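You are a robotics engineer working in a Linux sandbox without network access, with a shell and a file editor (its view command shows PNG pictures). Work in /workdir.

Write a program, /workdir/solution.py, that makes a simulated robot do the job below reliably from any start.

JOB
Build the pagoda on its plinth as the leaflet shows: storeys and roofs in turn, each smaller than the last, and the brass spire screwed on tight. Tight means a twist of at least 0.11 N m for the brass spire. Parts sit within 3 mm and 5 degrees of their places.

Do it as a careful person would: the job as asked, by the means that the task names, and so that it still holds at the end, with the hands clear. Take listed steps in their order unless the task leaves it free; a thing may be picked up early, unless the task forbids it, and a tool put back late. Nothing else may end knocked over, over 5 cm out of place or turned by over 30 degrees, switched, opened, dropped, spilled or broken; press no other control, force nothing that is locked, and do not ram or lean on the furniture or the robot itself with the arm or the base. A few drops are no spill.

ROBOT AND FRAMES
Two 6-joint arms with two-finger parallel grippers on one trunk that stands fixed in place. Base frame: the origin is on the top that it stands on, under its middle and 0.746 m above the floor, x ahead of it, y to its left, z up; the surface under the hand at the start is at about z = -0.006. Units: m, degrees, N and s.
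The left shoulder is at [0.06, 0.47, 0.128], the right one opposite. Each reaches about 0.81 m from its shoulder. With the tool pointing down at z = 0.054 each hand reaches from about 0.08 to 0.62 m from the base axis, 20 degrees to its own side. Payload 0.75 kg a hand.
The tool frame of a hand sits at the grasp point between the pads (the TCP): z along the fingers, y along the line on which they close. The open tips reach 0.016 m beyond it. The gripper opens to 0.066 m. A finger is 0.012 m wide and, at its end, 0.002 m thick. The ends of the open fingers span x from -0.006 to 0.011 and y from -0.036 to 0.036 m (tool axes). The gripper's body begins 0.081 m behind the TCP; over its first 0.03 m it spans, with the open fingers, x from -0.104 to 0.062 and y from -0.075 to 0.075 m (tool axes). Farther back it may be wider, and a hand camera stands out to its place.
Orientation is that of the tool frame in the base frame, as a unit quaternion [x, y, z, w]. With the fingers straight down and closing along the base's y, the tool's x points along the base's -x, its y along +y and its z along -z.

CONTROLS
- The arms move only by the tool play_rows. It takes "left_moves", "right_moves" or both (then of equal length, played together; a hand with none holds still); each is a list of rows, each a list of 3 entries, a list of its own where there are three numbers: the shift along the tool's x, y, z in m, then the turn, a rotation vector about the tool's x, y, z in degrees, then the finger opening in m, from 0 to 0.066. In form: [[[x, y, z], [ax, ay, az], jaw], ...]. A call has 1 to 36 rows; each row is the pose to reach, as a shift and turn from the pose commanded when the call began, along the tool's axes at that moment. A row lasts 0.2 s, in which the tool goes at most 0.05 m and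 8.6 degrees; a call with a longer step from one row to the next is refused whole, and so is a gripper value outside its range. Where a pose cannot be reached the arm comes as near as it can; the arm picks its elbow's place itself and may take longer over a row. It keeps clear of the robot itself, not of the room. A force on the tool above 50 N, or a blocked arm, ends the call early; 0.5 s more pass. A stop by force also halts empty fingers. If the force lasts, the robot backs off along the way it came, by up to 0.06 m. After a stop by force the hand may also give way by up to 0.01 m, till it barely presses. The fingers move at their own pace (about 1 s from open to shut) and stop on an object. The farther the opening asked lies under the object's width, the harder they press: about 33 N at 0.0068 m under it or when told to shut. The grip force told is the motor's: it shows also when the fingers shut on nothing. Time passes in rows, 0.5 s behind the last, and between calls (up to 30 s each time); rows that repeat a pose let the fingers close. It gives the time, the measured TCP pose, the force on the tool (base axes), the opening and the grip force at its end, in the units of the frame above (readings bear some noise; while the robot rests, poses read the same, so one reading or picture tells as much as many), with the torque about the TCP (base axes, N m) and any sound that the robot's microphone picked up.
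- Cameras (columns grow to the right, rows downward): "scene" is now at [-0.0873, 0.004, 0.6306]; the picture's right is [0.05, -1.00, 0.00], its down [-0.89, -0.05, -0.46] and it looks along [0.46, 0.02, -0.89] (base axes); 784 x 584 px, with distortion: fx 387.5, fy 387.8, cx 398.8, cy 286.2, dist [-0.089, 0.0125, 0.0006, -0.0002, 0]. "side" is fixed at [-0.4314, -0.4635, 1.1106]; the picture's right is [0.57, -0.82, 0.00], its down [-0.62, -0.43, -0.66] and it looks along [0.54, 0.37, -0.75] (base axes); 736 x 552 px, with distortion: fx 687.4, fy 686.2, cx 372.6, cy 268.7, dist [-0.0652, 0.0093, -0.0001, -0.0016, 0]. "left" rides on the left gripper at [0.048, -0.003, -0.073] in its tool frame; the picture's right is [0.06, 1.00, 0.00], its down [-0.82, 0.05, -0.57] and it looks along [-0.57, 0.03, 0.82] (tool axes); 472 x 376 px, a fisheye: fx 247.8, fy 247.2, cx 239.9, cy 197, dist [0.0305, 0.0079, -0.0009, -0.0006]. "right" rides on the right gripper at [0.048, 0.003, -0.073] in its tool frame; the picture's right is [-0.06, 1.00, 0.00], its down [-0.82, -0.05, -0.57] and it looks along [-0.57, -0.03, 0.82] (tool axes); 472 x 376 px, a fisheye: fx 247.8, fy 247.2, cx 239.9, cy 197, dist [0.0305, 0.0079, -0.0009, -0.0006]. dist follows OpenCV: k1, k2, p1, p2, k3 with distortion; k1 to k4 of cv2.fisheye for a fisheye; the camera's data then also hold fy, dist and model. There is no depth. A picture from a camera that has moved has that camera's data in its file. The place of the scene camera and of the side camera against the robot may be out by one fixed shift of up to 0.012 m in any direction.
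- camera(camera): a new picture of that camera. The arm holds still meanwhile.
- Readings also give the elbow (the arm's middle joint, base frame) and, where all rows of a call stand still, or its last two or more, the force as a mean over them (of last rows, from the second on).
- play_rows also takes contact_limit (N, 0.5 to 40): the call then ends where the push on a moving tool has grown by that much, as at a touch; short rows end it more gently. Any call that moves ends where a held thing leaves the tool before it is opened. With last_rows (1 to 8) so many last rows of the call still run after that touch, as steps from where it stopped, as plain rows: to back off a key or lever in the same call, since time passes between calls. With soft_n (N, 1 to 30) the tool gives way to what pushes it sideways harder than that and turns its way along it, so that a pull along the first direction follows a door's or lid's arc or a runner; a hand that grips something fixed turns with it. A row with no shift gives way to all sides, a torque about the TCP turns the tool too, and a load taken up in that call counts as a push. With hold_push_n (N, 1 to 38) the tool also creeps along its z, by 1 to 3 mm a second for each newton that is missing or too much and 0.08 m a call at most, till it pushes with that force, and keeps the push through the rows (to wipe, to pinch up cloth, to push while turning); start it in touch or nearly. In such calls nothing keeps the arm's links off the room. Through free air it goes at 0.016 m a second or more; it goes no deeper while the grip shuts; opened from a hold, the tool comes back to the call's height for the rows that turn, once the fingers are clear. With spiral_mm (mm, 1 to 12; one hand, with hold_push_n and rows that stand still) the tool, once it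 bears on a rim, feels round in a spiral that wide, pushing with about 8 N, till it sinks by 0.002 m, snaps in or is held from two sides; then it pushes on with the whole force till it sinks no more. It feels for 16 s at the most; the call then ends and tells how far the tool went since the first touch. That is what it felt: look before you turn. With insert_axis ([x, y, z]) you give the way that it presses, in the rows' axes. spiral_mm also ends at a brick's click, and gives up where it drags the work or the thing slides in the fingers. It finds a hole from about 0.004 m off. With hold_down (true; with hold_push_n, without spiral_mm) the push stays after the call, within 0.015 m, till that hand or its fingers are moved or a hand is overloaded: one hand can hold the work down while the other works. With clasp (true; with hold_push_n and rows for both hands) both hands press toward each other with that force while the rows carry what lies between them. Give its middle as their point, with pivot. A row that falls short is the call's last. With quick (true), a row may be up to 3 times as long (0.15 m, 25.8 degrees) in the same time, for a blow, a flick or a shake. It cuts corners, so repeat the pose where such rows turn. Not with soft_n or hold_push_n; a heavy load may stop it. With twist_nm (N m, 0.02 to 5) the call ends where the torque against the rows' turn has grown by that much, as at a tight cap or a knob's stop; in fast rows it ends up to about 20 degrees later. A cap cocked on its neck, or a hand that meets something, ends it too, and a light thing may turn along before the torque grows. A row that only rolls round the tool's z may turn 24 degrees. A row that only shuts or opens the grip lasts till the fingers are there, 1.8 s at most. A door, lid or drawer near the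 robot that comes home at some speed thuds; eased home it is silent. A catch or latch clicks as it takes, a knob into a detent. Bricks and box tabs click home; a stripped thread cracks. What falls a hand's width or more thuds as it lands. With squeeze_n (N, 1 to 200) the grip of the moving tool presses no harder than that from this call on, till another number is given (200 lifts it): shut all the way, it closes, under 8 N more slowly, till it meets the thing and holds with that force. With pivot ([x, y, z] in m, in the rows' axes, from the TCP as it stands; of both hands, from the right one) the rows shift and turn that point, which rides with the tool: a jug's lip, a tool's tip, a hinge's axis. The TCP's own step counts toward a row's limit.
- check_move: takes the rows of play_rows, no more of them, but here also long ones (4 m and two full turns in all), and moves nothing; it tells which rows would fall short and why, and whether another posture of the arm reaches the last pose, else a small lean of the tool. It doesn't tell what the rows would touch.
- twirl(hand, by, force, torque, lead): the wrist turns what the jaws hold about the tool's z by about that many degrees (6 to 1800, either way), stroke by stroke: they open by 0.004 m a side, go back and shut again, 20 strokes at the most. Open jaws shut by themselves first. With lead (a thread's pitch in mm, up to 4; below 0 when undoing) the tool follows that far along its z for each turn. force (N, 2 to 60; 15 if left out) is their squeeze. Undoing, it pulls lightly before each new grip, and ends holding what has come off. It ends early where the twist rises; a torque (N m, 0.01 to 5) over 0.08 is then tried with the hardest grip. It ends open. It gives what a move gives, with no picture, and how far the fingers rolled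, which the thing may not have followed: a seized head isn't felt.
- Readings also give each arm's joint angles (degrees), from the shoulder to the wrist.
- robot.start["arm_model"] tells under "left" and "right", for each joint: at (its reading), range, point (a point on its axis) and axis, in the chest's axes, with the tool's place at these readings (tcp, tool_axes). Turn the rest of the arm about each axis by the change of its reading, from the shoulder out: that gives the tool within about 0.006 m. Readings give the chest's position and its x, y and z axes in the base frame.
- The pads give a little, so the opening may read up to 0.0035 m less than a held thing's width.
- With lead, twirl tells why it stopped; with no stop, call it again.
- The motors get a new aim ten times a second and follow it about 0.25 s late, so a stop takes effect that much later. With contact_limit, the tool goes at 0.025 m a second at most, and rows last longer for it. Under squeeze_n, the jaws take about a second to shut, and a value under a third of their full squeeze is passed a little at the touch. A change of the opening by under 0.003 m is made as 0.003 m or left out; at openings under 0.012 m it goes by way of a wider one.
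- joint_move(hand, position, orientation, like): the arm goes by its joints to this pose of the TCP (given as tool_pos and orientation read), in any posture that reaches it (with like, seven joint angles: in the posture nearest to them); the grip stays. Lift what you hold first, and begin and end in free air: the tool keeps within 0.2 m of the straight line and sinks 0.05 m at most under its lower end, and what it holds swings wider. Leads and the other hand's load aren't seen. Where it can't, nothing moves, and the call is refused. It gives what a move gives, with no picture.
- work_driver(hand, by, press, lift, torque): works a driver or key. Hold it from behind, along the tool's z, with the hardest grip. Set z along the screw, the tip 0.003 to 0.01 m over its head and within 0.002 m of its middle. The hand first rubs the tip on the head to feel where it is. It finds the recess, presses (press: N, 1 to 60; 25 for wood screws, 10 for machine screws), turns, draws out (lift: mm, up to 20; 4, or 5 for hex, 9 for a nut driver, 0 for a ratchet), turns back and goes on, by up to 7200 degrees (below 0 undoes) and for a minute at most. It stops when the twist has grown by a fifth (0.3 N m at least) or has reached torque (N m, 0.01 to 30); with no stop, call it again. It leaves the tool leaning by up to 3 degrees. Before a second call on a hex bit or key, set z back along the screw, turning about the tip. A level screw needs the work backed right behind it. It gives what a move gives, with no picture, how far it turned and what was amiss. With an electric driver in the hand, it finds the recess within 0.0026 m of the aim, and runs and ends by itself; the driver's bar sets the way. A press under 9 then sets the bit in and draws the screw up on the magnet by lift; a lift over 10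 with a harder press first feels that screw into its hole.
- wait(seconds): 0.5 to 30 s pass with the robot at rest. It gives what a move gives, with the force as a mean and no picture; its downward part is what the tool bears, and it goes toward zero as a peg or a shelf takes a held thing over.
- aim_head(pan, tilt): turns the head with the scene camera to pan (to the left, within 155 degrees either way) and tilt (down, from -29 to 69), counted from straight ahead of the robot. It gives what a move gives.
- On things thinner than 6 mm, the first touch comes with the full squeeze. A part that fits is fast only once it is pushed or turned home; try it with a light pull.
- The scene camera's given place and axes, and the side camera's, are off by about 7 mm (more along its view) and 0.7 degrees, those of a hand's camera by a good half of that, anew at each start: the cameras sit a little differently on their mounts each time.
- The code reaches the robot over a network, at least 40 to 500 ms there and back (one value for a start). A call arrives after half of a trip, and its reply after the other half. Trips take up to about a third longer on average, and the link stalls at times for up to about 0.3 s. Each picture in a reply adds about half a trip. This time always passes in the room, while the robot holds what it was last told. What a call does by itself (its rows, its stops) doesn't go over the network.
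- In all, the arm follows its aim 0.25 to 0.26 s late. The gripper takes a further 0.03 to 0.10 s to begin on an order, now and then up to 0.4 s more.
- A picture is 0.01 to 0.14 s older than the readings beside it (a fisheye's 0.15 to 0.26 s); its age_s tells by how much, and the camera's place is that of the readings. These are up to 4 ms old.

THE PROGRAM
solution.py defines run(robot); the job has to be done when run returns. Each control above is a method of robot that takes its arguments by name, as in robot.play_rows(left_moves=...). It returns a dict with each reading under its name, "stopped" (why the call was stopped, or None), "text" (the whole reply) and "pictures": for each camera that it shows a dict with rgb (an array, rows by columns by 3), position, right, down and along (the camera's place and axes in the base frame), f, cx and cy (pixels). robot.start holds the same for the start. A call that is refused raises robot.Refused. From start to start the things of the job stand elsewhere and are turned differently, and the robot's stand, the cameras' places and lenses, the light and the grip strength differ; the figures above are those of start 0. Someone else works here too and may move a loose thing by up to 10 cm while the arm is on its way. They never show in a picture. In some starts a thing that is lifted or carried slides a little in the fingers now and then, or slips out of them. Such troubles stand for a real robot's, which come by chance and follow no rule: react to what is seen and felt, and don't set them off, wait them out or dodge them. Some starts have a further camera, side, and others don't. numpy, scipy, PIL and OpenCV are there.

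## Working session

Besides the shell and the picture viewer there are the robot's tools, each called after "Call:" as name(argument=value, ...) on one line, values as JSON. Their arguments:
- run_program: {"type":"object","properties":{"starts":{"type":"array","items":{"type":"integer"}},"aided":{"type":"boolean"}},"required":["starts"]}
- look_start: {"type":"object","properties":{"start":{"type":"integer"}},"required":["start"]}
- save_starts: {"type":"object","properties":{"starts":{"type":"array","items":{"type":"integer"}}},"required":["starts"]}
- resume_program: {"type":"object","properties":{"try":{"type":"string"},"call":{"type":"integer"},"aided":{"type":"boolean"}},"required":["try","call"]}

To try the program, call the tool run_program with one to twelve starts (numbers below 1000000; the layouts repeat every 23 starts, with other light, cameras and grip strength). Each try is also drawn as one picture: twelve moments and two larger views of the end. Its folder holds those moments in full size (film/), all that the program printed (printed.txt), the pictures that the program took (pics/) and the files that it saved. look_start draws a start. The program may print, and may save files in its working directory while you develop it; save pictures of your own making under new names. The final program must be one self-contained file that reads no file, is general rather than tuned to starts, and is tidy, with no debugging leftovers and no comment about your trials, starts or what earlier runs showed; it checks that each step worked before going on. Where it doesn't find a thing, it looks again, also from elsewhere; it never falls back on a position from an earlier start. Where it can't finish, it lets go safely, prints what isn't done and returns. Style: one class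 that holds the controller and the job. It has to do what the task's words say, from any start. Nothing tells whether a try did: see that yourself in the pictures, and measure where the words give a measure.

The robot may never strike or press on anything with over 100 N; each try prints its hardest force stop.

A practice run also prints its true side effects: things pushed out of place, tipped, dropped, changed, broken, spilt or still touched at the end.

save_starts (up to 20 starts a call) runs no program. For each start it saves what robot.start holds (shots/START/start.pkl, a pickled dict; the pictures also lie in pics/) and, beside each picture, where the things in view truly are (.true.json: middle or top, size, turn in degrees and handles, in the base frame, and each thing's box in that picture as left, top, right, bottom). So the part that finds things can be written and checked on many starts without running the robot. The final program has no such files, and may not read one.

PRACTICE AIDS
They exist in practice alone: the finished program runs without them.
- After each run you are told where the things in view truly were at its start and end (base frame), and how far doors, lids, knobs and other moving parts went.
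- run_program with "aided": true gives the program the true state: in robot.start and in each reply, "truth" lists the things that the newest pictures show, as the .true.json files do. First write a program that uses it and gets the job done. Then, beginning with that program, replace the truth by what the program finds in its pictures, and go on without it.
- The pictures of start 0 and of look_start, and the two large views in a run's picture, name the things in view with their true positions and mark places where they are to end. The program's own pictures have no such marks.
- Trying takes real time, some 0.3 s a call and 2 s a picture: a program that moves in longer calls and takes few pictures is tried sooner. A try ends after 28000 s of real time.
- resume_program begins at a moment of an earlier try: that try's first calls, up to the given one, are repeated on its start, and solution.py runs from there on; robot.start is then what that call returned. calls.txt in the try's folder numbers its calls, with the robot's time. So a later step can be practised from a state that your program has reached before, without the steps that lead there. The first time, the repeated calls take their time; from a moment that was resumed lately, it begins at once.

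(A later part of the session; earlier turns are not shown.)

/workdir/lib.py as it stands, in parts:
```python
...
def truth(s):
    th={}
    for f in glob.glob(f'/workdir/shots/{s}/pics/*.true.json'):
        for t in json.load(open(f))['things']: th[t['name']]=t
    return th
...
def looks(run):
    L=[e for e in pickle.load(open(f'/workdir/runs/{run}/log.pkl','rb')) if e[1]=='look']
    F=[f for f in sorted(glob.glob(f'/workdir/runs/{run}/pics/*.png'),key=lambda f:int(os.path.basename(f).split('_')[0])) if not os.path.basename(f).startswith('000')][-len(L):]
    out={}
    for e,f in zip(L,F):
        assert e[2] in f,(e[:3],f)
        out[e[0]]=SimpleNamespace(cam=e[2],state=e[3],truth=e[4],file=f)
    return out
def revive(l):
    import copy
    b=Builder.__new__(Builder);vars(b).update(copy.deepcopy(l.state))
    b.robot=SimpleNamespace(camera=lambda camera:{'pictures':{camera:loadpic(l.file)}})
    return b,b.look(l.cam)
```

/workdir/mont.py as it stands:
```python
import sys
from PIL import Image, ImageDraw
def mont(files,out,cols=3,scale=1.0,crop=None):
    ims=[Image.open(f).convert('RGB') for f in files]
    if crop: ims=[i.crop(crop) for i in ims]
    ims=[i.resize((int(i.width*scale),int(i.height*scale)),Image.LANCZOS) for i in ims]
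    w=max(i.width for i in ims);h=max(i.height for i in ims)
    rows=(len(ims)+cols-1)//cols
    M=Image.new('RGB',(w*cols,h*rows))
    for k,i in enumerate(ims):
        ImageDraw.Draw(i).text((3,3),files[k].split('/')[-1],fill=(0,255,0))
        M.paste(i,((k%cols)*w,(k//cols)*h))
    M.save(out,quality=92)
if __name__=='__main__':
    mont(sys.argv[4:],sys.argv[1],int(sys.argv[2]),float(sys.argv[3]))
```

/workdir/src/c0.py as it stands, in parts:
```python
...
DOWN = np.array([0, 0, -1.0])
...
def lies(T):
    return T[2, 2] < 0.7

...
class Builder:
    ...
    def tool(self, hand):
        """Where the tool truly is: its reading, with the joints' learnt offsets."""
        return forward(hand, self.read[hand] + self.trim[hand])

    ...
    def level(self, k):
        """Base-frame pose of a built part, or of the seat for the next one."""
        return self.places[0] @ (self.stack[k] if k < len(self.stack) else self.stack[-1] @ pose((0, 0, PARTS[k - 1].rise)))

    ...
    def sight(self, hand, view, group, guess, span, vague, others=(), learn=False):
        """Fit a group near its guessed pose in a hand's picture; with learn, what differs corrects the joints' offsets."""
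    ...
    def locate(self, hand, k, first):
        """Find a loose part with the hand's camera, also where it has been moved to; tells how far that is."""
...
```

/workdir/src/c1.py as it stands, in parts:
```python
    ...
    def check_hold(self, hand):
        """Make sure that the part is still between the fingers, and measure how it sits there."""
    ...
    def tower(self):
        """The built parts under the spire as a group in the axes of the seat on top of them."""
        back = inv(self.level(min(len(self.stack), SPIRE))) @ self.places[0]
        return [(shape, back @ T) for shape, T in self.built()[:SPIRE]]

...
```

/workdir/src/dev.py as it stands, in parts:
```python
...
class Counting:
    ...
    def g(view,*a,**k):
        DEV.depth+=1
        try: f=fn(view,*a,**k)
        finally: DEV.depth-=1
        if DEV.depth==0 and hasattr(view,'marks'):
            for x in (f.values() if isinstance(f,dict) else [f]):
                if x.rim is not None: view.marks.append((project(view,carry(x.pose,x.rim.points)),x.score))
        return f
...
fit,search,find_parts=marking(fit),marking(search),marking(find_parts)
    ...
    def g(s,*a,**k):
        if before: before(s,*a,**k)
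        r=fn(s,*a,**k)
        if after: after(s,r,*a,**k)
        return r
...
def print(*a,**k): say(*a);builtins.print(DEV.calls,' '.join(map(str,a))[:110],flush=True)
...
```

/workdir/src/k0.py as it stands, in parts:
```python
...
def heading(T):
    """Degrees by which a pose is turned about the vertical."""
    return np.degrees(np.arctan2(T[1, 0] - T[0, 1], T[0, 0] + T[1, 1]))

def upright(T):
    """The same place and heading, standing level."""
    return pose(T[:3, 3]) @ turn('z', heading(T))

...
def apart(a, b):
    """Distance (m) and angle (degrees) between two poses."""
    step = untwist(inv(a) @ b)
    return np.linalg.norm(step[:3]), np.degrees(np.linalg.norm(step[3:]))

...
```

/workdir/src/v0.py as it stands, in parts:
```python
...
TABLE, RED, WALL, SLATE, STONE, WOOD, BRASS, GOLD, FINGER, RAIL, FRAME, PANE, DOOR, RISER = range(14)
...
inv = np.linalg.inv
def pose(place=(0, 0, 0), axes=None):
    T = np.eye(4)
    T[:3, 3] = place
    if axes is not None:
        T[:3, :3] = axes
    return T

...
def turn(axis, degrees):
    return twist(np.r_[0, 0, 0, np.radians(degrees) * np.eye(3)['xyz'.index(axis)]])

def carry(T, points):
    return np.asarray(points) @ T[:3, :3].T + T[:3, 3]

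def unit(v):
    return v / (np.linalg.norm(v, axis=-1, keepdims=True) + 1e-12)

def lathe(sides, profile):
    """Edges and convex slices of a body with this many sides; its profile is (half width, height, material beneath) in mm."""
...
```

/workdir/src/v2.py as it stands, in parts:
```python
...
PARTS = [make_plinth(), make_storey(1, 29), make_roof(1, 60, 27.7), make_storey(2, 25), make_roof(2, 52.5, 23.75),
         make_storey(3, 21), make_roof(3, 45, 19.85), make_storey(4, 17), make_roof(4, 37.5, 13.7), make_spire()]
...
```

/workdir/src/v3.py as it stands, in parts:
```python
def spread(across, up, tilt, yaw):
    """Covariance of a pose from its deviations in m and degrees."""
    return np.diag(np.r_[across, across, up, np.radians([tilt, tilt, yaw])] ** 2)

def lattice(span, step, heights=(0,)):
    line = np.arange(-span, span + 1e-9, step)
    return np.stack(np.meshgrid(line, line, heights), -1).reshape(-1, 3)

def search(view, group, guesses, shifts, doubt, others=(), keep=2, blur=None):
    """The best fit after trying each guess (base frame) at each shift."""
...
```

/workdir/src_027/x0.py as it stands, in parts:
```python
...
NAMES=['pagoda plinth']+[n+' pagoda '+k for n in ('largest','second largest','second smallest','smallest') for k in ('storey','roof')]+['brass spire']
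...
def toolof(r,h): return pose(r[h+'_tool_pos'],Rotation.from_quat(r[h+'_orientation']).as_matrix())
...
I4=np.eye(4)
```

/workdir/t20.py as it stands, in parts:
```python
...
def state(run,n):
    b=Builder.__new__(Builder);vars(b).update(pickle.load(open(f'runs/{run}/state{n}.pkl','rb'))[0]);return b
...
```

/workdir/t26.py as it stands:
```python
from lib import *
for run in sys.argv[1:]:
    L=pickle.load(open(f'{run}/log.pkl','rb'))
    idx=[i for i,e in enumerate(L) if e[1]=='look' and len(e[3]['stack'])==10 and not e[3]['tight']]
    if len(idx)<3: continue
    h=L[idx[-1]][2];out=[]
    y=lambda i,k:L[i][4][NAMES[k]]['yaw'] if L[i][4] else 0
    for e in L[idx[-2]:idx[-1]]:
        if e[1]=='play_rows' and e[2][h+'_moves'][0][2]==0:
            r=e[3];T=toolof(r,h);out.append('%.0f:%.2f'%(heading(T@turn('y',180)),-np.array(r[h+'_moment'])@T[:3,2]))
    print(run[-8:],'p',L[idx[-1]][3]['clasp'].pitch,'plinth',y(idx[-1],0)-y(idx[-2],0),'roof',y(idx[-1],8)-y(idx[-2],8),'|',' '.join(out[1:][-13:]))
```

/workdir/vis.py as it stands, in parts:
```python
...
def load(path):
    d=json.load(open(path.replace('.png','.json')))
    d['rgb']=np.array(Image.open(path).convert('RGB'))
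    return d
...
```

```bash
cd /workdir && python3 t26.py runs/027_start{6,7,8} runs/028*; python3 - <<'E'
import sys;sys.path.insert(0,'/workdir')
from lib import *
L=pickle.load(open('/workdir/runs/028_start17/log.pkl','rb'))
for e in L:
    if e[1]=='play_rows' and 504<e[0]<566 and e[2]['right_moves'][0][2]==0:
        r=e[3];T=toolof(r,'right');print(e[0],'%.0f'%heading(T@turn('y',180)),r['right_moment'],'%.2f'%(-np.array(r['right_moment'])@T[:3,2]),r['right_wrist_force'],r['right_finger_gap'],r['right_finger_force'])
E
```

```text
7_start6 p 0 plinth -2.0 roof 0.0 | 86:0.05 71:0.06 58:0.02 44:0.06 30:0.13 16:0.09 2:0.24 -1:0.31 -1:0.20
7_start7 p 0 plinth -1.0 roof 2.0 | 84:0.08 70:0.07 56:0.10 42:0.07 28:0.09 14:0.06 -0:0.05 -14:0.09 -28:0.11 -41:0.10 -55:0.44 -55:0.33
7_start8 p 0 plinth 0.0 roof 0.0 | 75:0.08 60:0.08 47:0.10 32:0.04 19:0.03 5:0.10 -9:0.19 -12:0.26 -15:0.33 -15:0.35
8_start1 p 0 plinth 0.0 roof 0.0 | 179:0.09 165:0.11 151:0.13 137:0.18 134:0.14 120:0.20 117:0.21 114:0.24 111:0.28 108:0.25 105:0.34 105:0.24
_start10 p 10 plinth 0.0 roof -3.0 | 138:0.09 124:0.07 110:0.09 96:0.03 82:0.06 68:0.01 54:0.12 40:0.15 26:0.21 24:0.29 21:0.29 18:0.35 18:0.24
_start11 p 0 plinth 0.0 roof -4.0 | 69:0.04 55:0.03 41:0.07 27:0.05 13:0.10 -0:0.11 -14:0.09 -29:0.12 -39:0.09 -52:0.39 -52:0.30
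_start12 p 0 plinth -4.0 roof -2.0 | 179:0.06 165:0.04 151:0.11 137:0.09 123:0.25 120:0.25 117:0.21 114:0.28 111:0.24 108:0.27 105:0.27 102:0.31 102:0.16
_start13 p 0 plinth -6.0 roof -5.0 | 8:0.09 -6:0.12 -20:0.13 -34:0.18 -37:0.17 -39:0.16 -53:0.26 -56:0.27 -59:0.28 -62:0.26 -65:0.29 -68:0.40 -68:0.21
_start14 p 20 plinth -5.0 roof -4.0 | 126:0.16 123:0.17 119:0.12 106:0.00 92:0.05 77:0.08 63:0.05 49:0.13 45:0.03 31:0.33 31:0.21
_start16 p 0 plinth -1.0 roof -4.0 | -153:0.08 -166:0.05 179:0.04 165:0.08 151:0.02 137:0.08 124:0.33 124:0.20
_start17 p 20 plinth -23.0 roof -28.0 | 68:0.04 53:0.03 40:0.08 25:0.12 11:0.21 9:0.21 6:0.26 3:0.21 -0:0.23 -3:0.27 -6:0.27 -9:0.28 -9:0.10
_start18 p 10 plinth 0.0 roof 0.0 | -53:0.13 -67:0.09 -81:0.12 -95:0.15 -109:0.27 -112:0.19 -115:0.23 -118:0.18 -121:0.11 -135:0.23 -137:0.27 -140:0.34 -141:0.28
_start19 p 0 plinth -6.0 roof -8.0 | -69:0.02 -83:0.04 -97:0.06 -111:0.11 -125:0.13 -133:0.12 -133:0.16 -134:0.11 -140:0.23 -142:0.26 -142:0.20 -144:0.45 -144:0.27
_start21 p 30 plinth -2.0 roof -11.0 | 88:0.15 74:0.06 60:0.05 45:0.05 31:0.10 18:0.18 15:0.19 12:0.24 9:0.24 6:0.28 3:0.32 3:0.27
508 123 [-0.06, -0.08, -0.04] -0.03 [5.6, 4.8, 2.6] 0.0211 33.3
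509 110 [0.15, -0.06, 0.09] 0.12 [3.9, 3.8, 17.5] 0.0211 33.3
510 96 [0.16, -0.04, 0.08] 0.10 [3.1, 2.2, 17.7] 0.0211 33.7
511 82 [0.1, 0.02, 0.06] 0.05 [3.7, 2.3, 18.2] 0.0211 33.2
512 67 [0.11, 0.04, 0.06] 0.04 [2.6, 2.0, 17.3] 0.0211 33.0
513 53 [0.08, -0.03, 0.09] 0.08 [1.3, 0.1, 17.1] 0.0211 33.1
514 39 [0.1, -0.06, 0.06] 0.04 [-2.1, -5.2, 17.2] 0.0211 33.1
515 25 [0.12, -0.04, 0.05] 0.02 [-2.1, -5.6, 16.7] 0.0211 33.4
516 11 [0.1, -0.09, 0.12] 0.08 [-1.5, -5.1, 16.2] 0.0211 33.4
517 -3 [0.1, -0.03, 0.15] 0.11 [-2.6, -5.5, 16.3] 0.0211 33.2
518 -17 [0.05, -0.05, 0.11] 0.08 [-3.2, -5.4, 15.7] 0.0211 32.9
519 -17 [-0.18, 0.11, -0.01] 0.06 [0.0, 0.4, 4.5] 0.0211 33.1
527 123 [-0.07, 0.14, 0.01] -0.04 [4.3, 4.4, 2.9] 0.0211 32.5
528 110 [0.1, 0.07, 0.09] 0.08 [2.9, 2.8, 19.6] 0.0211 33.5
529 96 [0.13, 0.11, 0.07] 0.04 [3.3, 2.1, 20.1] 0.0211 33.3
530 82 [0.09, 0.07, 0.08] 0.05 [3.0, 1.7, 20.3] 0.0211 32.8
531 68 [0.07, -0.02, 0.06] 0.06 [2.2, 0.3, 19.4] 0.0211 33.6
532 53 [0.18, 0.0, 0.08] 0.04 [0.4, 0.1, 17.7] 0.0211 33.4
533 39 [0.23, -0.04, 0.06] 0.01 [-3.7, -5.8, 17.2] 0.0211 32.9
534 25 [0.04, 0.02, 0.08] 0.06 [-0.5, -2.9, 19.1] 0.0211 32.8
535 11 [0.14, -0.12, 0.08] 0.03 [-2.4, -5.3, 17.1] 0.0211 32.7
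536 -3 [0.13, -0.06, 0.09] 0.04 [-2.4, -5.2, 19.0] 0.0211 32.7
537 -17 [0.06, -0.06, 0.12] 0.09 [-2.5, -6.5, 18.4] 0.0211 32.8
538 -17 [-0.16, 0.06, 0.06] 0.12 [-0.2, 0.8, 5.8] 0.0211 32.8
546 123 [0.03, 0.01, 0.0] 0.00 [1.5, 1.7, 0.3] 0.0216 33.2
547 110 [0.12, -0.05, 0.05] 0.08 [2.1, 2.7, 17.3] 0.0213 32.5
548 96 [0.08, 0.08, 0.08] 0.06 [4.3, 2.4, 17.3] 0.0213 32.8
549 82 [0.1, 0.03, 0.08] 0.07 [3.2, 1.0, 16.6] 0.0213 33.4
550 68 [0.02, 0.05, 0.06] 0.04 [1.9, 1.6, 17.7] 0.0213 33.0
551 53 [0.03, 0.05, 0.05] 0.03 [1.4, 2.3, 17.8] 0.0213 32.8
552 40 [0.15, -0.05, 0.11] 0.08 [-1.7, -5.5, 17.5] 0.0211 32.7
553 25 [0.11, -0.06, 0.15] 0.12 [-2.5, -5.4, 16.4] 0.0211 33.1
554 11 [-0.13, 0.09, 0.18] 0.21 [1.2, 1.8, 19.7] 0.0208 32.8
555 9 [0.16, -0.1, 0.28] 0.21 [-1.2, -3.9, 15.6] 0.0211 33.0
556 6 [0.19, -0.06, 0.34] 0.26 [-2.6, -4.2, 16.2] 0.0211 32.9
557 3 [0.15, -0.03, 0.28] 0.21 [-1.9, -3.6, 16.9] 0.0211 33.1
558 -0 [0.21, -0.02, 0.32] 0.23 [-2.6, -3.8, 15.8] 0.0211 33.0
559 -3 [0.16, 0.03, 0.34] 0.27 [-2.1, -4.4, 16.3] 0.0211 32.5
560 -6 [0.19, 0.0, 0.36] 0.27 [-1.6, -3.7, 16.1] 0.0211 33.3
561 -9 [0.18, 0.0, 0.36] 0.28 [-0.7, -5.0, 15.6] 0.0211 32.9
562 -9 [-0.03, -0.01, 0.1] 0.10 [-1.7, -2.7, -0.8] 0.0211 33.3
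```

```bash
cd /workdir && python3 mont.py pics/m.png 3 0.55 runs/028_start21/v{345,349,353,357,383,396}r.jpg
```

```text
(no output)
```

View /workdir/pics/m.png

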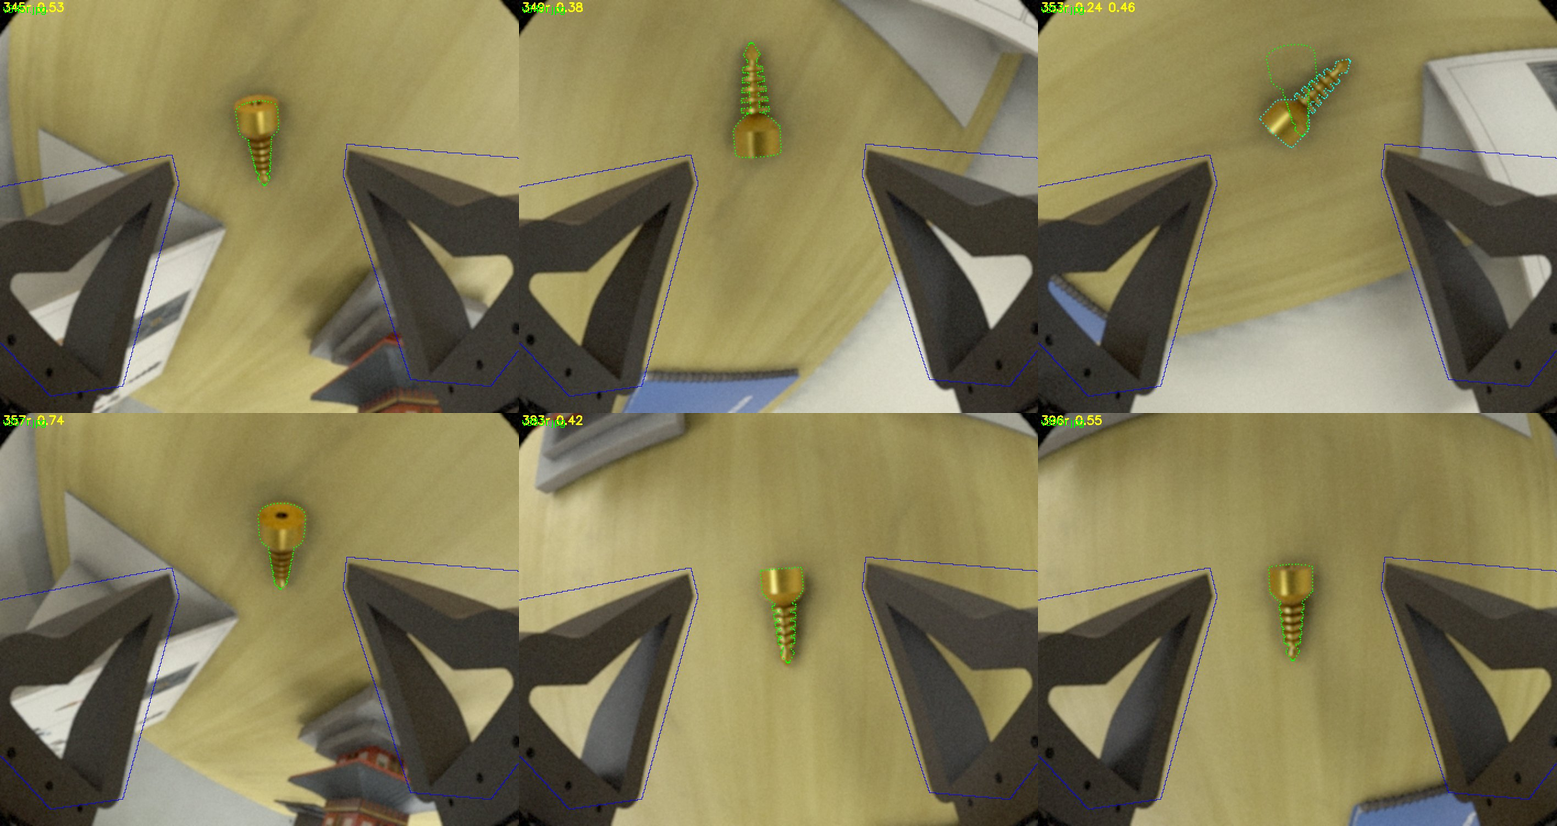

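```bash
cd /workdir && cat > t27.py <<'E'
from lib import *
def mk(d):
    profile = [(11.5, 0), (11.5, 12.8), (8.4, 16.5), (4.3, 20.1)]
    if d is None: profile+=[(6.2,20.9),(4.2,42.9),(2.6,45.5)]
    else:
      for r, z in zip(np.linspace(6.8, 4.8, 5), np.linspace(21.9, 41.9, 5)):
        c=max(2.2,r-d);profile += [(c, z - 1), (r, z - 1), (r, z + 1), (c, z + 1)]
      profile+=[(2.2, 46.6)]
    profile += [(3.95, 49.3), (0.9, 55), (0, 55)]
    return lathe(20, [(*p, BRASS) for p in profile])
S=[PARTS[9].shape,mk(1.5),mk(None)]
for run in sorted(glob.glob('runs/028*')):
    run=run[5:];out=[]
    for n,l in looks(run).items():
        if l.cam=='scene' or len(l.state['stack'])!=9 or any(l.state['held'].values()) or 9 not in l.state['places']: continue
        b,v=revive(l);g=b.places[9]
        f=search(v,[(S[0],I4)],[pose(g[:3,3])@turn('z',a)@pose(-g[:3,3])@g for a in (-15,0,15)],lattice(.03,.003,(-.01,0,.01)),spread(.006,.006,4,4))
        fs=[fit(v,[(s,I4)],f.pose,spread(.006,.006,4,4)) for s in S]
        out.append(('L' if lies(g) else 'S')+'/'.join('%.0f'%(100*x.score) for x in fs)+'(%.1f)'%(1e3*apart(fs[0].pose,fs[2].pose)[0]))
    print(run,*out)
E
python3 t27.py
```

```text
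028_start1 L54/52/56(11.0) L54/55/59(2.1) S70/70/67(0.8) S72/72/64(1.0)
028_start10 L58/57/64(7.6) L46/58/52(13.0) S68/68/62(1.4) S71/71/61(1.4)
028_start11 L49/46/63(5.0) L44/66/63(8.2) S77/77/73(0.3) S75/75/69(0.9) S75/75/67(1.2)
028_start12 L64/65/71(5.2) L49/68/64(9.8) S81/81/79(0.9) S82/82/73(1.2)
028_start13 L50/68/74(7.4) L68/72/71(0.3) S77/77/74(1.5) S79/79/72(0.8)
028_start14 L63/64/71(4.5) L49/69/68(8.6) S85/85/76(1.4) S78/77/69(2.0)
028_start16 L78/78/73(1.1) L76/76/75(0.6) L52/52/69(5.9) L51/52/67(9.1) S81/81/80(0.8) S79/79/72(1.2) L18/20/10(4.4) S84/84/75(1.0) S80/80/75(1.2)
028_start17 L50/47/60(7.7) L52/51/51(9.6) S83/83/72(0.9) S80/79/64(0.7)
028_start18 L52/51/64(4.9) L66/68/65(2.6) L64/68/69(2.0) S81/81/73(1.3) S81/81/69(1.0)
028_start19 L55/56/70(3.6) L46/62/62(10.0) S72/72/74(0.9) S73/73/68(1.0)
028_start20
028_start21 L64/66/66(2.8) L42/48/59(1.5) L22/23/21(0.6) L73/73/68(1.0) L64/64/67(0.4) L42/37/56(9.1) L52/57/62(10.2) L57/57/51(0.5) S79/79/68(0.2) S67/67/60(0.7)
```

```bash
cd /workdir && cat >> t27.py <<'E'
E
python3 - <<'E'
s=open('/workdir/t27.py').read()
s=s[:s.index('for run in')]+'''
for run in sorted(glob.glob('runs/028*')):
    run=run[5:];out=[]
    for n,l in looks(run).items():
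        if l.cam=='scene' or len(l.state['stack'])!=9 or any(l.state['held'].values()) or 9 not in l.state['places'] or not lies(l.state['places'][9]): continue
        r=[]
        for s in S:
            PARTS[9].shape=s
            b,v=revive(l);sc=[]
            old=b.sight
            def sg(*a,**k):
                f=old(*a,**k);sc.append(f.score);return f
            b.sight=sg
            try: b.locate(l.cam,9,True);r.append('%.0f:%.0f'%(100*sc[0],1e3*(carry(b.places[9],(0,0,.012))[2]-.0088-b.table)))
            except RuntimeError: r.append('%.0f:x'%(100*sc[0]))
        out.append('/'.join(r))
    print(run,*out,sep='   ')
'''
open('/workdir/t28.py','w').write(s)
E
python3 t28.py
```

```text
028_start1   53:1/54:1/56:2   56:2/57:2/52:1
028_start10   56:-2/57:0/61:2   59:2/60:2/50:2
028_start11   56:8/58:8/58:7   65:8/68:8/64:8
028_start12   63:2/60:2/72:1   62:2/63:1/59:1
028_start13   63:-1/68:-1/72:-1   71:0/75:0/68:1
028_start14   63:1/64:2/67:2   67:2/71:2/65:3
028_start16   78:-2/78:-2/73:-2   77:0/77:0/75:1   57:1/62:1/66:1   64:1/67:1/66:1   16:x/18:x/22:x
028_start17   51:1/52:0/54:1   59:3/61:3/53:3
028_start18   59:-3/62:-3/57:-3   65:1/68:1/65:2   65:1/68:1/69:2
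028_start19   57:1/56:1/67:1   61:1/63:1/61:1
028_start20
028_start21   53:-6/53:-6/65:0   38:x/45:-0/57:1   24:-0/24:-1/26:-1   74:0/74:0/69:1   53:-6/53:-6/52:-5   42:x/50:2/55:2   55:-1/58:-0/58:-1   57:2/57:2/49:x
```

```bash
cd /workdir && for r in runs/028*; do echo $r $(grep ' offset' $r/log.txt | awk '{print $3}' | sort | head -2) '|' $(grep ' offset' $r/log.txt | awk '{print $4}' | sort | head -3) '| tower' $(grep ' tower ' $r/log.txt | grep -v Trouble | awk '{print $4}' | sort | head -2) '| top' $(grep ' top ' $r/log.txt | awk '{print $3}' | sort | head -1) $(grep ' top ' $r/log.txt | awk '{print $4}' | sort | head -1) '| spire' $(grep '  spire ' $r/log.txt | awk '{print $4}' | sort | head -1) '| n' $(grep -c ' offset' $r/log.txt) $(grep -c ' lower' $r/log.txt) $(grep -c '  spire' $r/log.txt) $(grep -c inspect $r/log.txt); done; grep -h inspect runs/028*/log.txt | sed 's/\] 0[^[]*\[/] [/' | cut -c1-150
```

```text
runs/028_start1 0.48 0.50 | 0.50 0.52 0.53 | tower 0.53 0.55 | top 0.57 0.55 | spire 0.56 | n 32 11 3 2
runs/028_start10 0.49 0.52 | 0.35 0.43 0.43 | tower 0.47 0.47 | top 0.49 0.65 | spire 0.42 | n 30 10 5 2
runs/028_start11 0.49 0.49 | 0.38 0.39 0.42 | tower 0.48 0.48 | top 0.53 0.74 | spire 0.61 | n 32 13 6 2
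runs/028_start12 0.56 0.60 | 0.46 0.49 0.53 | tower 0.54 0.58 | top 0.58 0.70 | spire 0.67 | n 37 13 9 2
runs/028_start13 0.45 0.45 | 0.30 0.36 0.37 | tower 0.40 0.43 | top 0.49 0.71 | spire 0.50 | n 34 11 4 2
runs/028_start14 0.55 0.58 | 0.37 0.46 0.53 | tower 0.55 0.56 | top 0.52 0.69 | spire 0.58 | n 29 10 3 2
runs/028_start16 0.50 0.51 | 0.46 0.46 0.47 | tower 0.42 0.47 | top 0.54 0.66 | spire 0.55 | n 38 13 3 3
runs/028_start17 0.50 0.52 | 0.42 0.45 0.49 | tower 0.52 0.52 | top 0.61 0.52 | spire 0.59 | n 34 10 5 0
runs/028_start18 0.49 0.54 | 0.40 0.48 0.49 | tower 0.53 0.57 | top 0.48 0.76 | spire 0.52 | n 28 10 4 2
runs/028_start19 0.52 0.54 | 0.34 0.50 0.52 | tower 0.52 0.55 | top 0.52 0.73 | spire 0.57 | n 29 11 4 2
runs/028_start20 0.64 0.65 | 0.58 0.59 0.59 | tower 0.64 0.66 | top | spire | n 18 5 0 0
runs/028_start21 0.49 0.55 | 0.36 0.40 0.48 | tower 0.54 0.61 | top 0.55 0.63 | spire 0.52 | n 33 13 5 2
559 inspect 4.87 [0. 0.] [ 0. -1.] [ -2.8  -5.6  -9.  -12.5 -15.9 -19.3 -21.8 -24.3] [-3, -6, -9, -12, -15, -18, -21, -24] true [ 0.  0. -1.] yaw 159.
576 inspect 0.75 [-0.33  0.3 ] [0. 1.] [-0.3 -0.6 -1.  -1.3 -1.1 -1.  -0.6 -0.2] [-1, -1, 0, -1, -1, -1, 0, 1] true [ 0.  0. -1.] yaw -176.0 tilt 0 ro
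525 inspect 4.63 [0. 0.] [0. 0.] [ -2.8  -5.6  -8.4 -11.1 -14.  -16.8 -20.  -23.2] [-3, -6, -9, -12, -15, -18, -21, -23] true [0. 0. 0.] yaw -59.0 til
542 inspect 0.62 [-1.1  -0.36] [-1. -1.] [-0.3 -0.5 -0.1  0.3  0.4  0.5  0.4  0.3] [2, -1, -1, 0, 0, 0, 0, 0] true [0. 0. 0.] yaw -36.0 tilt 0 roof 2.
554 inspect 4.45 [0. 0.] [0. 0.] [ -3.1  -6.2  -8.7 -11.1 -14.  -16.8 -19.5 -22.3] [-3, -6, -8, -11, 0, -17, -19, -22] true [ 0.  0. -1.] yaw -118.0 t
572 inspect 0.82 [0.22 0.65] [0. 0.] [-0.4 -0.8 -0.   0.7  1.3  2.   1.6  1.3] [0, -1, -1, 0, 0, 2, 1, 1] true [ 0.  0. -1.] yaw -96.0 tilt 0 roof 121
558 inspect 3.38 [0. 0.] [-1. -1.] [ -2.9  -5.8  -8.4 -10.9 -13.6 -16.3 -15.2 -14.1] [-2, -5, -8, -11, -13, -16, -15, -14] true [0. 0. 0.] yaw -176.0 
576 inspect 0.71 [ 0.34 -1.55] [ 0. -2.] [-0.4 -0.7 -1.2 -1.6 -0.8  0.   0.3  0.5] [0, 0, 0, -1, 1, 1, 1, 1] true [0. 0. 0.] yaw -161.0 tilt 0 roof 11
541 inspect 4.35 [0. 0.] [0. 0.] [ -3.1  -6.2  -9.1 -11.9 -14.4 -16.9 -19.3 -21.7] [-2, -5, -8, -11, -14, -17, -18, -21] true [0. 0. 0.] yaw -168.0 ti
559 inspect 0.77 [-0.12 -0.6 ] [0. 0.] [0.  0.  0.6 1.1 1.1 1.1 1.3 1.5] [1, 0, 1, 2, 2, 1, 2, 2] true [0. 0. 0.] yaw -145.0 tilt 0 roof 19.0 0 plinth
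549 inspect 4.26 [0. 0.] [1. 0.] [ -3.1  -6.2  -9.3 -12.5 -15.4 -18.4 -19.8 -21.3] [5, -6, -9, -12, -15, -18, -18, -20] true [0. 0. 0.] yaw -134.0 til
567 inspect 0.62 [1.11 0.23] [2. 1.] [-0.7 -1.4 -0.8 -0.3  0.3  0.9  0.5  0. ] [5, -1, 1, 1, 1, 2, 1, 1] true [0. 0. 0.] yaw -112.0 tilt 0 roof 179.0 
566 inspect 4.14 [0. 0.] [0. 1.] [ -3.1  -6.2  -8.7 -11.3 -14.4 -17.6 -19.1 -20.7] [-3, -6, -9, -12, -15, -18, -18, -20] true [0. 0. 0.] yaw -143.0 ti
584 inspect 0.87 [-1.09 -1.43] [-1.  0.] [0.1 0.1 0.7 1.3 1.8 2.3 1.9 1.5] [0, 0, 0, 1, 0, 2, 1, 1] true [0. 0. 0.] yaw -122.0 tilt 0 roof 96.0 0 plin
602 inspect 0.64 [-0.17  0.5 ] [0. 1.] [0.  0.1 0.1 0.  0.2 0.4 0.4 0.4] [0, 0, 1, 0, 0, 0, 0, 0] true [0. 0. 0.] yaw -123.0 tilt 0 roof 95.0 0 plinth
517 inspect 4.81 [0. 0.] [0. 0.] [ -3.2  -6.4  -9.7 -13.  -15.5 -18.1 -21.1 -24. ] [-3, -6, -9, -12, -15, -18, -21, -24] true [0. 0. 0.] yaw -113.0 ti
535 inspect 0.69 [-1.58 -0.64] [-1. -1.] [-0.2 -0.3 -0.2 -0.2 -1.3 -2.4 -1.5 -0.6] [0, 0, 1, 1, -1, -2, -1, 0] true [0. 0. 0.] yaw -89.0 tilt 0 roof -
508 inspect 3.96 [0. 0.] [-1. -1.] [ -3.1  -6.2  -7.9  -9.7 -12.  -14.3 -17.1 -19.8] [-3, -6, -7, -10, -12, -15, -18, -20] true [ 0.  0. -1.] yaw -147
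526 inspect 0.65 [ 1.15 -0.23] [ 0. -1.] [ 0.2  0.3 -0.  -0.4 -0.5 -0.5 -0.1  0.3] [0, 0, -1, -1, -1, -1, 0, 1] true [ 0.  0. -1.] yaw -126.0 tilt 0 r
695 inspect 4.58 [0. 0.] [0. 0.] [ -3.   -6.1  -8.9 -11.8 -14.9 -18.  -20.5 -22.9] [-3, -6, -9, -12, -15, -18, -20, -23] true [0. 0. 0.] yaw -98.0 til
715 inspect 0.80 [-1.89 -0.87] [-2. -1.] [-0.1 -0.1 -0.4 -0.7 -0.2  0.3 -0.3 -0.8] [1, 0, 0, 0, 0, 1, 1, 0] true [0. 0. 0.] yaw -75.0 tilt 0 roof -173
```

```bash
cd /workdir && python3 - <<'E'
import glob,re
for f in sorted(glob.glob('runs/028*/log.txt')):
    L=open(f).read().split('\n')
    for i,l in enumerate(L):
        if ' lower ' in l and (' offset' in L[i+1] or '  spire' in L[i+1]):
            z=float(re.search(r'\[([^\]]*)\]',L[i+1]).group(1).split()[2])
            if z>(2 if 'offset' in L[i+1] else 6.7): print(f[5:16],L[i-1][:130],'\n           ',L[i+1][:130],'\n           ',L[i+2][:130])
E
```

```text
028_start10 340  spire 0.76 0.61 [ 0.2 -0.4 13.3] [0.3 0. ] true [ 0. -1. 13.] yaw -34.0 tilt 0 roof 4.0 0 plinth 2.0 [3.4, 7.0, 3.3] [-0.08,  
            346  spire 0.77 0.54 [ 0.5 -0.3  7.1] [ 0.1 -0.6] true [ 0. -1.  6.] yaw -34.0 tilt 1 roof 4.0 1 plinth 2.0 [3.1, 6.6, 3.8] [-0.09 
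            348  spire 0.76 0.42 [-0.6 -1.1  9.2] [0.5 0.3] true [ 0. -1.  6.] yaw -34.0 tilt 1 roof 4.0 1 plinth 2.0 [-0.7, -5.3, -5.6] [0.05
028_start11 330  offset 0.52 0.47 [-0.5  0.6 14.6  0.8 -0.1 -0.3] true [ 1.   1.7 14.  -0. ] tilt 1 [1.6, -2.6, 0.8] 
            335  offset 0.55 0.46 [-2.6 -0.6 10.5 -0.  -0.1 -0.3] true [ 1.9  1.2  9.  -0. ] tilt 1 [-0.5, -1.5, 2.1] 
            338  offset 0.49 0.44 [-2.2  1.5 27.6  1.   0.  -0.6] true [ 2.7  0.7 27.  -0. ] tilt 1 [0.1, 2.5, -4.0]
028_start11 403  spire 0.84 0.67 [ 0.4 -0.3 13.5] [0.1 0.3] true [-1.  0. 13.] yaw -95.0 tilt 0 roof 122.0 0 plinth -60.0 [2.1, -4.1, 0.7] [0. 
            409  spire 0.83 0.67 [-1.1  0.4  9.6] [0.9 1.1] true [-1.  0.  9.] yaw -95.0 tilt 1 roof 122.0 0 plinth -60.0 [1.6, -1.2, 6.3] [0. 
            416  spire 0.84 0.73 [-0.9  0.6 11.3] [ 0.2 -0.6] true [-2.  0. 11.] yaw -95.0 tilt 1 roof 122.0 0 plinth -60.0 [1.3, -4.2, 1.6] [
028_start12 254  offset 0.71 0.65 [ 0.5 -0.3 13.4 -0.3 -0.   0.3] true [-0.5  3.6 16.   0. ] tilt 1 [1.3, -7.5, 2.9] 
            259  offset 0.69 0.65 [-1.7 -0.6  8.4 -0.7  0.6  0.1] true [-0.5  3.6 10.   0. ] tilt 1 [1.7, -3.9, 0.9] 
            262  offset 0.70 0.66 [ 3.   2.3 24.   1.2  0.5  3.7] true [-0.5  3.6 28.   0. ] tilt 1 [-1.0, 5.6, -2.9]
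028_start12 278  offset 0.68 0.66 [-1.4  0.2 14.4 -0.6  0.5 -0.5] true [-0.5  5.8 17.  -1. ] tilt 1 [1.2, -7.3, 2.9] 
            284  offset 0.66 0.66 [-4.   2.7  9.4 -1.1  0.9 -0.5] true [ 3.1  4.1  9.  -1. ] tilt 2 [0.1, 0.5, 0.9] 
            287  offset 0.70 0.67 [-1.3  3.7 30.8 -1.6  0.8 -0.8] true [ 4.   3.6 32.  -1. ] tilt 2 [-1.3, 6.3, -3.0]
028_start12 391  spire 0.83 0.73 [-0.6  0.1 13. ] [-0.3 -0.1] true [-1. -1. 13.] yaw -157.0 tilt 1 roof 116.0 0 plinth -65.0 [2.2, 8.4, 3.6] [ 
            396  spire 0.83 0.71 [-1.2 -0.9  8.5] [-0.3 -0.1] true [-1. -2.  8.] yaw -157.0 tilt 1 roof 116.0 0 plinth -65.0 [1.3, 4.6, 3.8] [ 
            400  spire 0.83 0.73 [-3.  -2.8 12.7] [-0.1  0.2] true [-2. -4. 13.] yaw -157.0 tilt 1 roof 116.0 0 plinth -65.0 [-2.1, -4.9, -3.6
028_start16 314  offset 0.65 0.54 [ 1.  -0.3 15.3 -0.2 -0.6  0.5] true [ 0.3  2.  17.  -1. ] tilt 0 [1.9, 5.7, 2.3] 
            320  offset 0.65 0.55 [ 0.8 -0.2  9.1  0.6 -0.8  0.2] true [ 0.3  2.  10.  -1. ] tilt 1 [0.8, 3.4, 5.3] 
            323  offset 0.63 0.52 [ 1.1 -0.3 20.9  0.2 -0.6  0.4] true [ 1.3  1.8 22.  -0. ] tilt 1 [-1.3, -4.5, -4.9]
028_start16 326  offset 0.66 0.53 [ 0.1  1.  14.6 -0.3  0.2  0. ] true [ 0.4  3.  15.  -1. ] tilt 0 [1.5, 5.2, 2.0] 
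            331  offset 0.65 0.54 [ 0.4  0.9  9.   0.3 -0.3  0.4] true [ 0.6  4.  10.  -1. ] tilt 1 [1.8, 4.1, 3.5] 
            334  offset 0.62 0.51 [ 0.   1.7 23.4  0.4 -0.6  0.8] true [-0.4  4.1 24.  -0. ] tilt 0 [-1.6, -4.8, -2.2]
028_start19 353  spire 0.81 0.70 [ 0.1 -0.2 12.8] [0.1 0. ] true [-1.  1. 14.] yaw -120.0 tilt 1 roof 73.0 0 plinth -107.0 [3.6, -6.0, 3.8] [0 
            360  spire 0.81 0.57 [-0.2  0.   7. ] [-0.1  0.7] true [-1.  1.  6.] yaw -129.0 tilt 1 roof 69.0 1 plinth -107.0 [2.0, -4.9, 7.8]  
            363  spire 0.82 0.62 [-0.3  0.4  7.6] [-0.5  0.9] true [0. 0. 8.] yaw -129.0 tilt 1 roof 69.0 1 plinth -107.0 [-2.6, 5.8, -5.8] [-
028_start21 444  spire 0.68 0.62 [-0.5  0.1 13.3] [0.1 0.1] true [-1.  0. 12.] yaw -83.0 tilt 3 roof -170.0 0 plinth -171.0 [3.5, 5.1, 2.7] [- 
            450  spire 0.69 0.52 [-1.4 -1.2  7.6] [0.2 0.2] true [-1. -2.  8.] yaw -83.0 tilt 3 roof -170.0 3 plinth -171.0 [0.5, 0.7, 1.0] [- 
            454  spire 0.70 0.55 [-1.  -0.9  7.2] [1.  1.1] true [-1. -2.  8.] yaw -83.0 tilt 3 roof -170.0 3 plinth -171.0 [-1.6, -1.7, -5.0]
```

```bash
cd /workdir && python3 mont.py pics/m.png 2 0.8 runs/028_start12/v254*.jpg runs/028_start16/v314*.jpg runs/028_start12/v261*.jpg runs/028_start16/v322*.jpg
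```

```text
(no output)
```

View /workdir/pics/m.png

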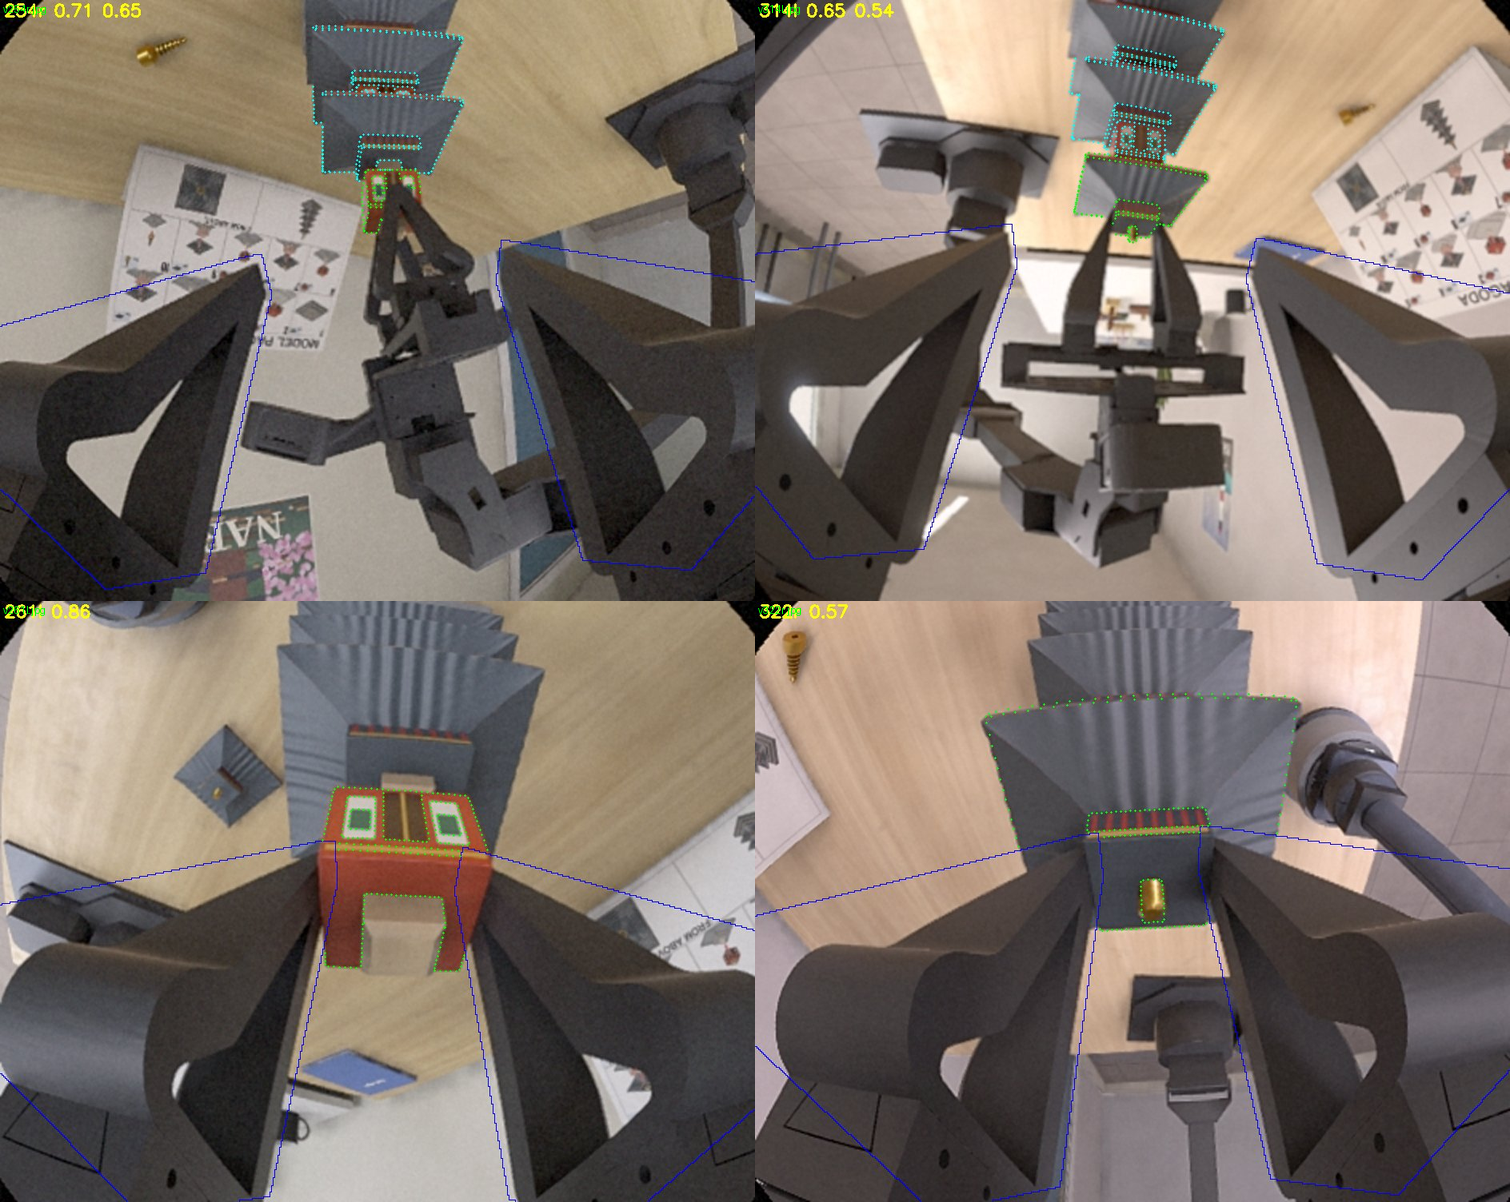

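```bash
cd /workdir && cat > t29.py <<'E'
from lib import *
R={};W={}
for run in sorted(glob.glob('runs/028*'))+sorted(glob.glob('runs/027_start[2-9]')):
    run=run[5:]
    for n,l in looks(run).items():
        if l.cam=='scene': continue
        ld=l.state['held'][l.cam]
        if not ld or ld.k==9 or not hasattr(ld,'bias'): continue
        b,v=revive(l);h=l.cam;k=ld.k;ld=b.held[h]
        if apart(b.tool(h)@ld.pose,b.level(k))[0]>.07: continue
        b.check_hold(h);seen=inv(b.mount[h])@ld.pose
        f=b.sight(h,v,b.tower(),b.level(k),.012,spread(.004,.004,.6,1.5),[(PARTS[k].shape,seen)])
        tr=lambda k:np.array(l.truth[NAMES[k]]['centre'])
        d=tr(k)-tr(k-1);S=v.pose@f.pose
        m=upright(S)[:3,:3]@carry(inv(f.pose)@seen,(0,0,.0195))
        e=(m-d)*1e3;e[2]+=29+2*(k==1);sd=np.sqrt(np.diag(f.doubt)[:3])*1e3
        a=unit((S[:3,3]-v.pose[:3,3])*(1,1,0))
        R.setdefault(k,[]).append(np.r_[e@a,e@np.cross(a,DOWN),e[2],f.score,f.support,np.linalg.norm(sd[:2])])
for k in sorted(R):
    x=np.array(R[k]);print(k,len(x),'med',np.median(x,0).round(2),'sd',x[:,:3].std(0).round(1),'max',np.abs(x[:,:3]).max(0).round(1),'minscore',x[:,3].min().round(2))
E
python3 t29.py
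```

```text
1 20 med [ 0.23 -0.16 21.1   0.72 28.13  0.61] sd [4.3 0.9 0.5] max [18.7  2.3 22.5] minscore 0.36
2 26 med [-1.6   0.47 20.08  0.    0.    7.33] sd [2.  2.7 1.6] max [ 5.8  7.1 22.8] minscore 0.0
3 20 med [ 0.21  0.59 19.09  0.68 65.7   0.27] sd [3.5 0.6 0.5] max [15.2  1.7 20. ] minscore 0.2
4 20 med [-0.21  0.35 19.63  0.    0.    6.66] sd [1.8 2.3 1.2] max [ 3.2  6.8 21.9] minscore 0.0
5 22 med [ 0.46 -0.06 19.27  0.73 91.7   0.21] sd [0.9 0.5 0.4] max [ 2.6  1.2 20.2] minscore 0.64
6 20 med [-0.26 -0.2  19.27  0.72 24.44  0.85] sd [1.2 0.6 0.9] max [ 3.4  1.3 22.4] minscore 0.0
7 22 med [  1.1    0.06  18.94   0.75 117.92   0.19] sd [0.6 0.5 0.4] max [ 2.5  1.3 19.8] minscore 0.57
8 21 med [ 0.03 -0.19 20.34  0.68 88.62  0.38] sd [1.3 0.7 0.9] max [ 3.9  1.5 22.2] minscore 0.0
```

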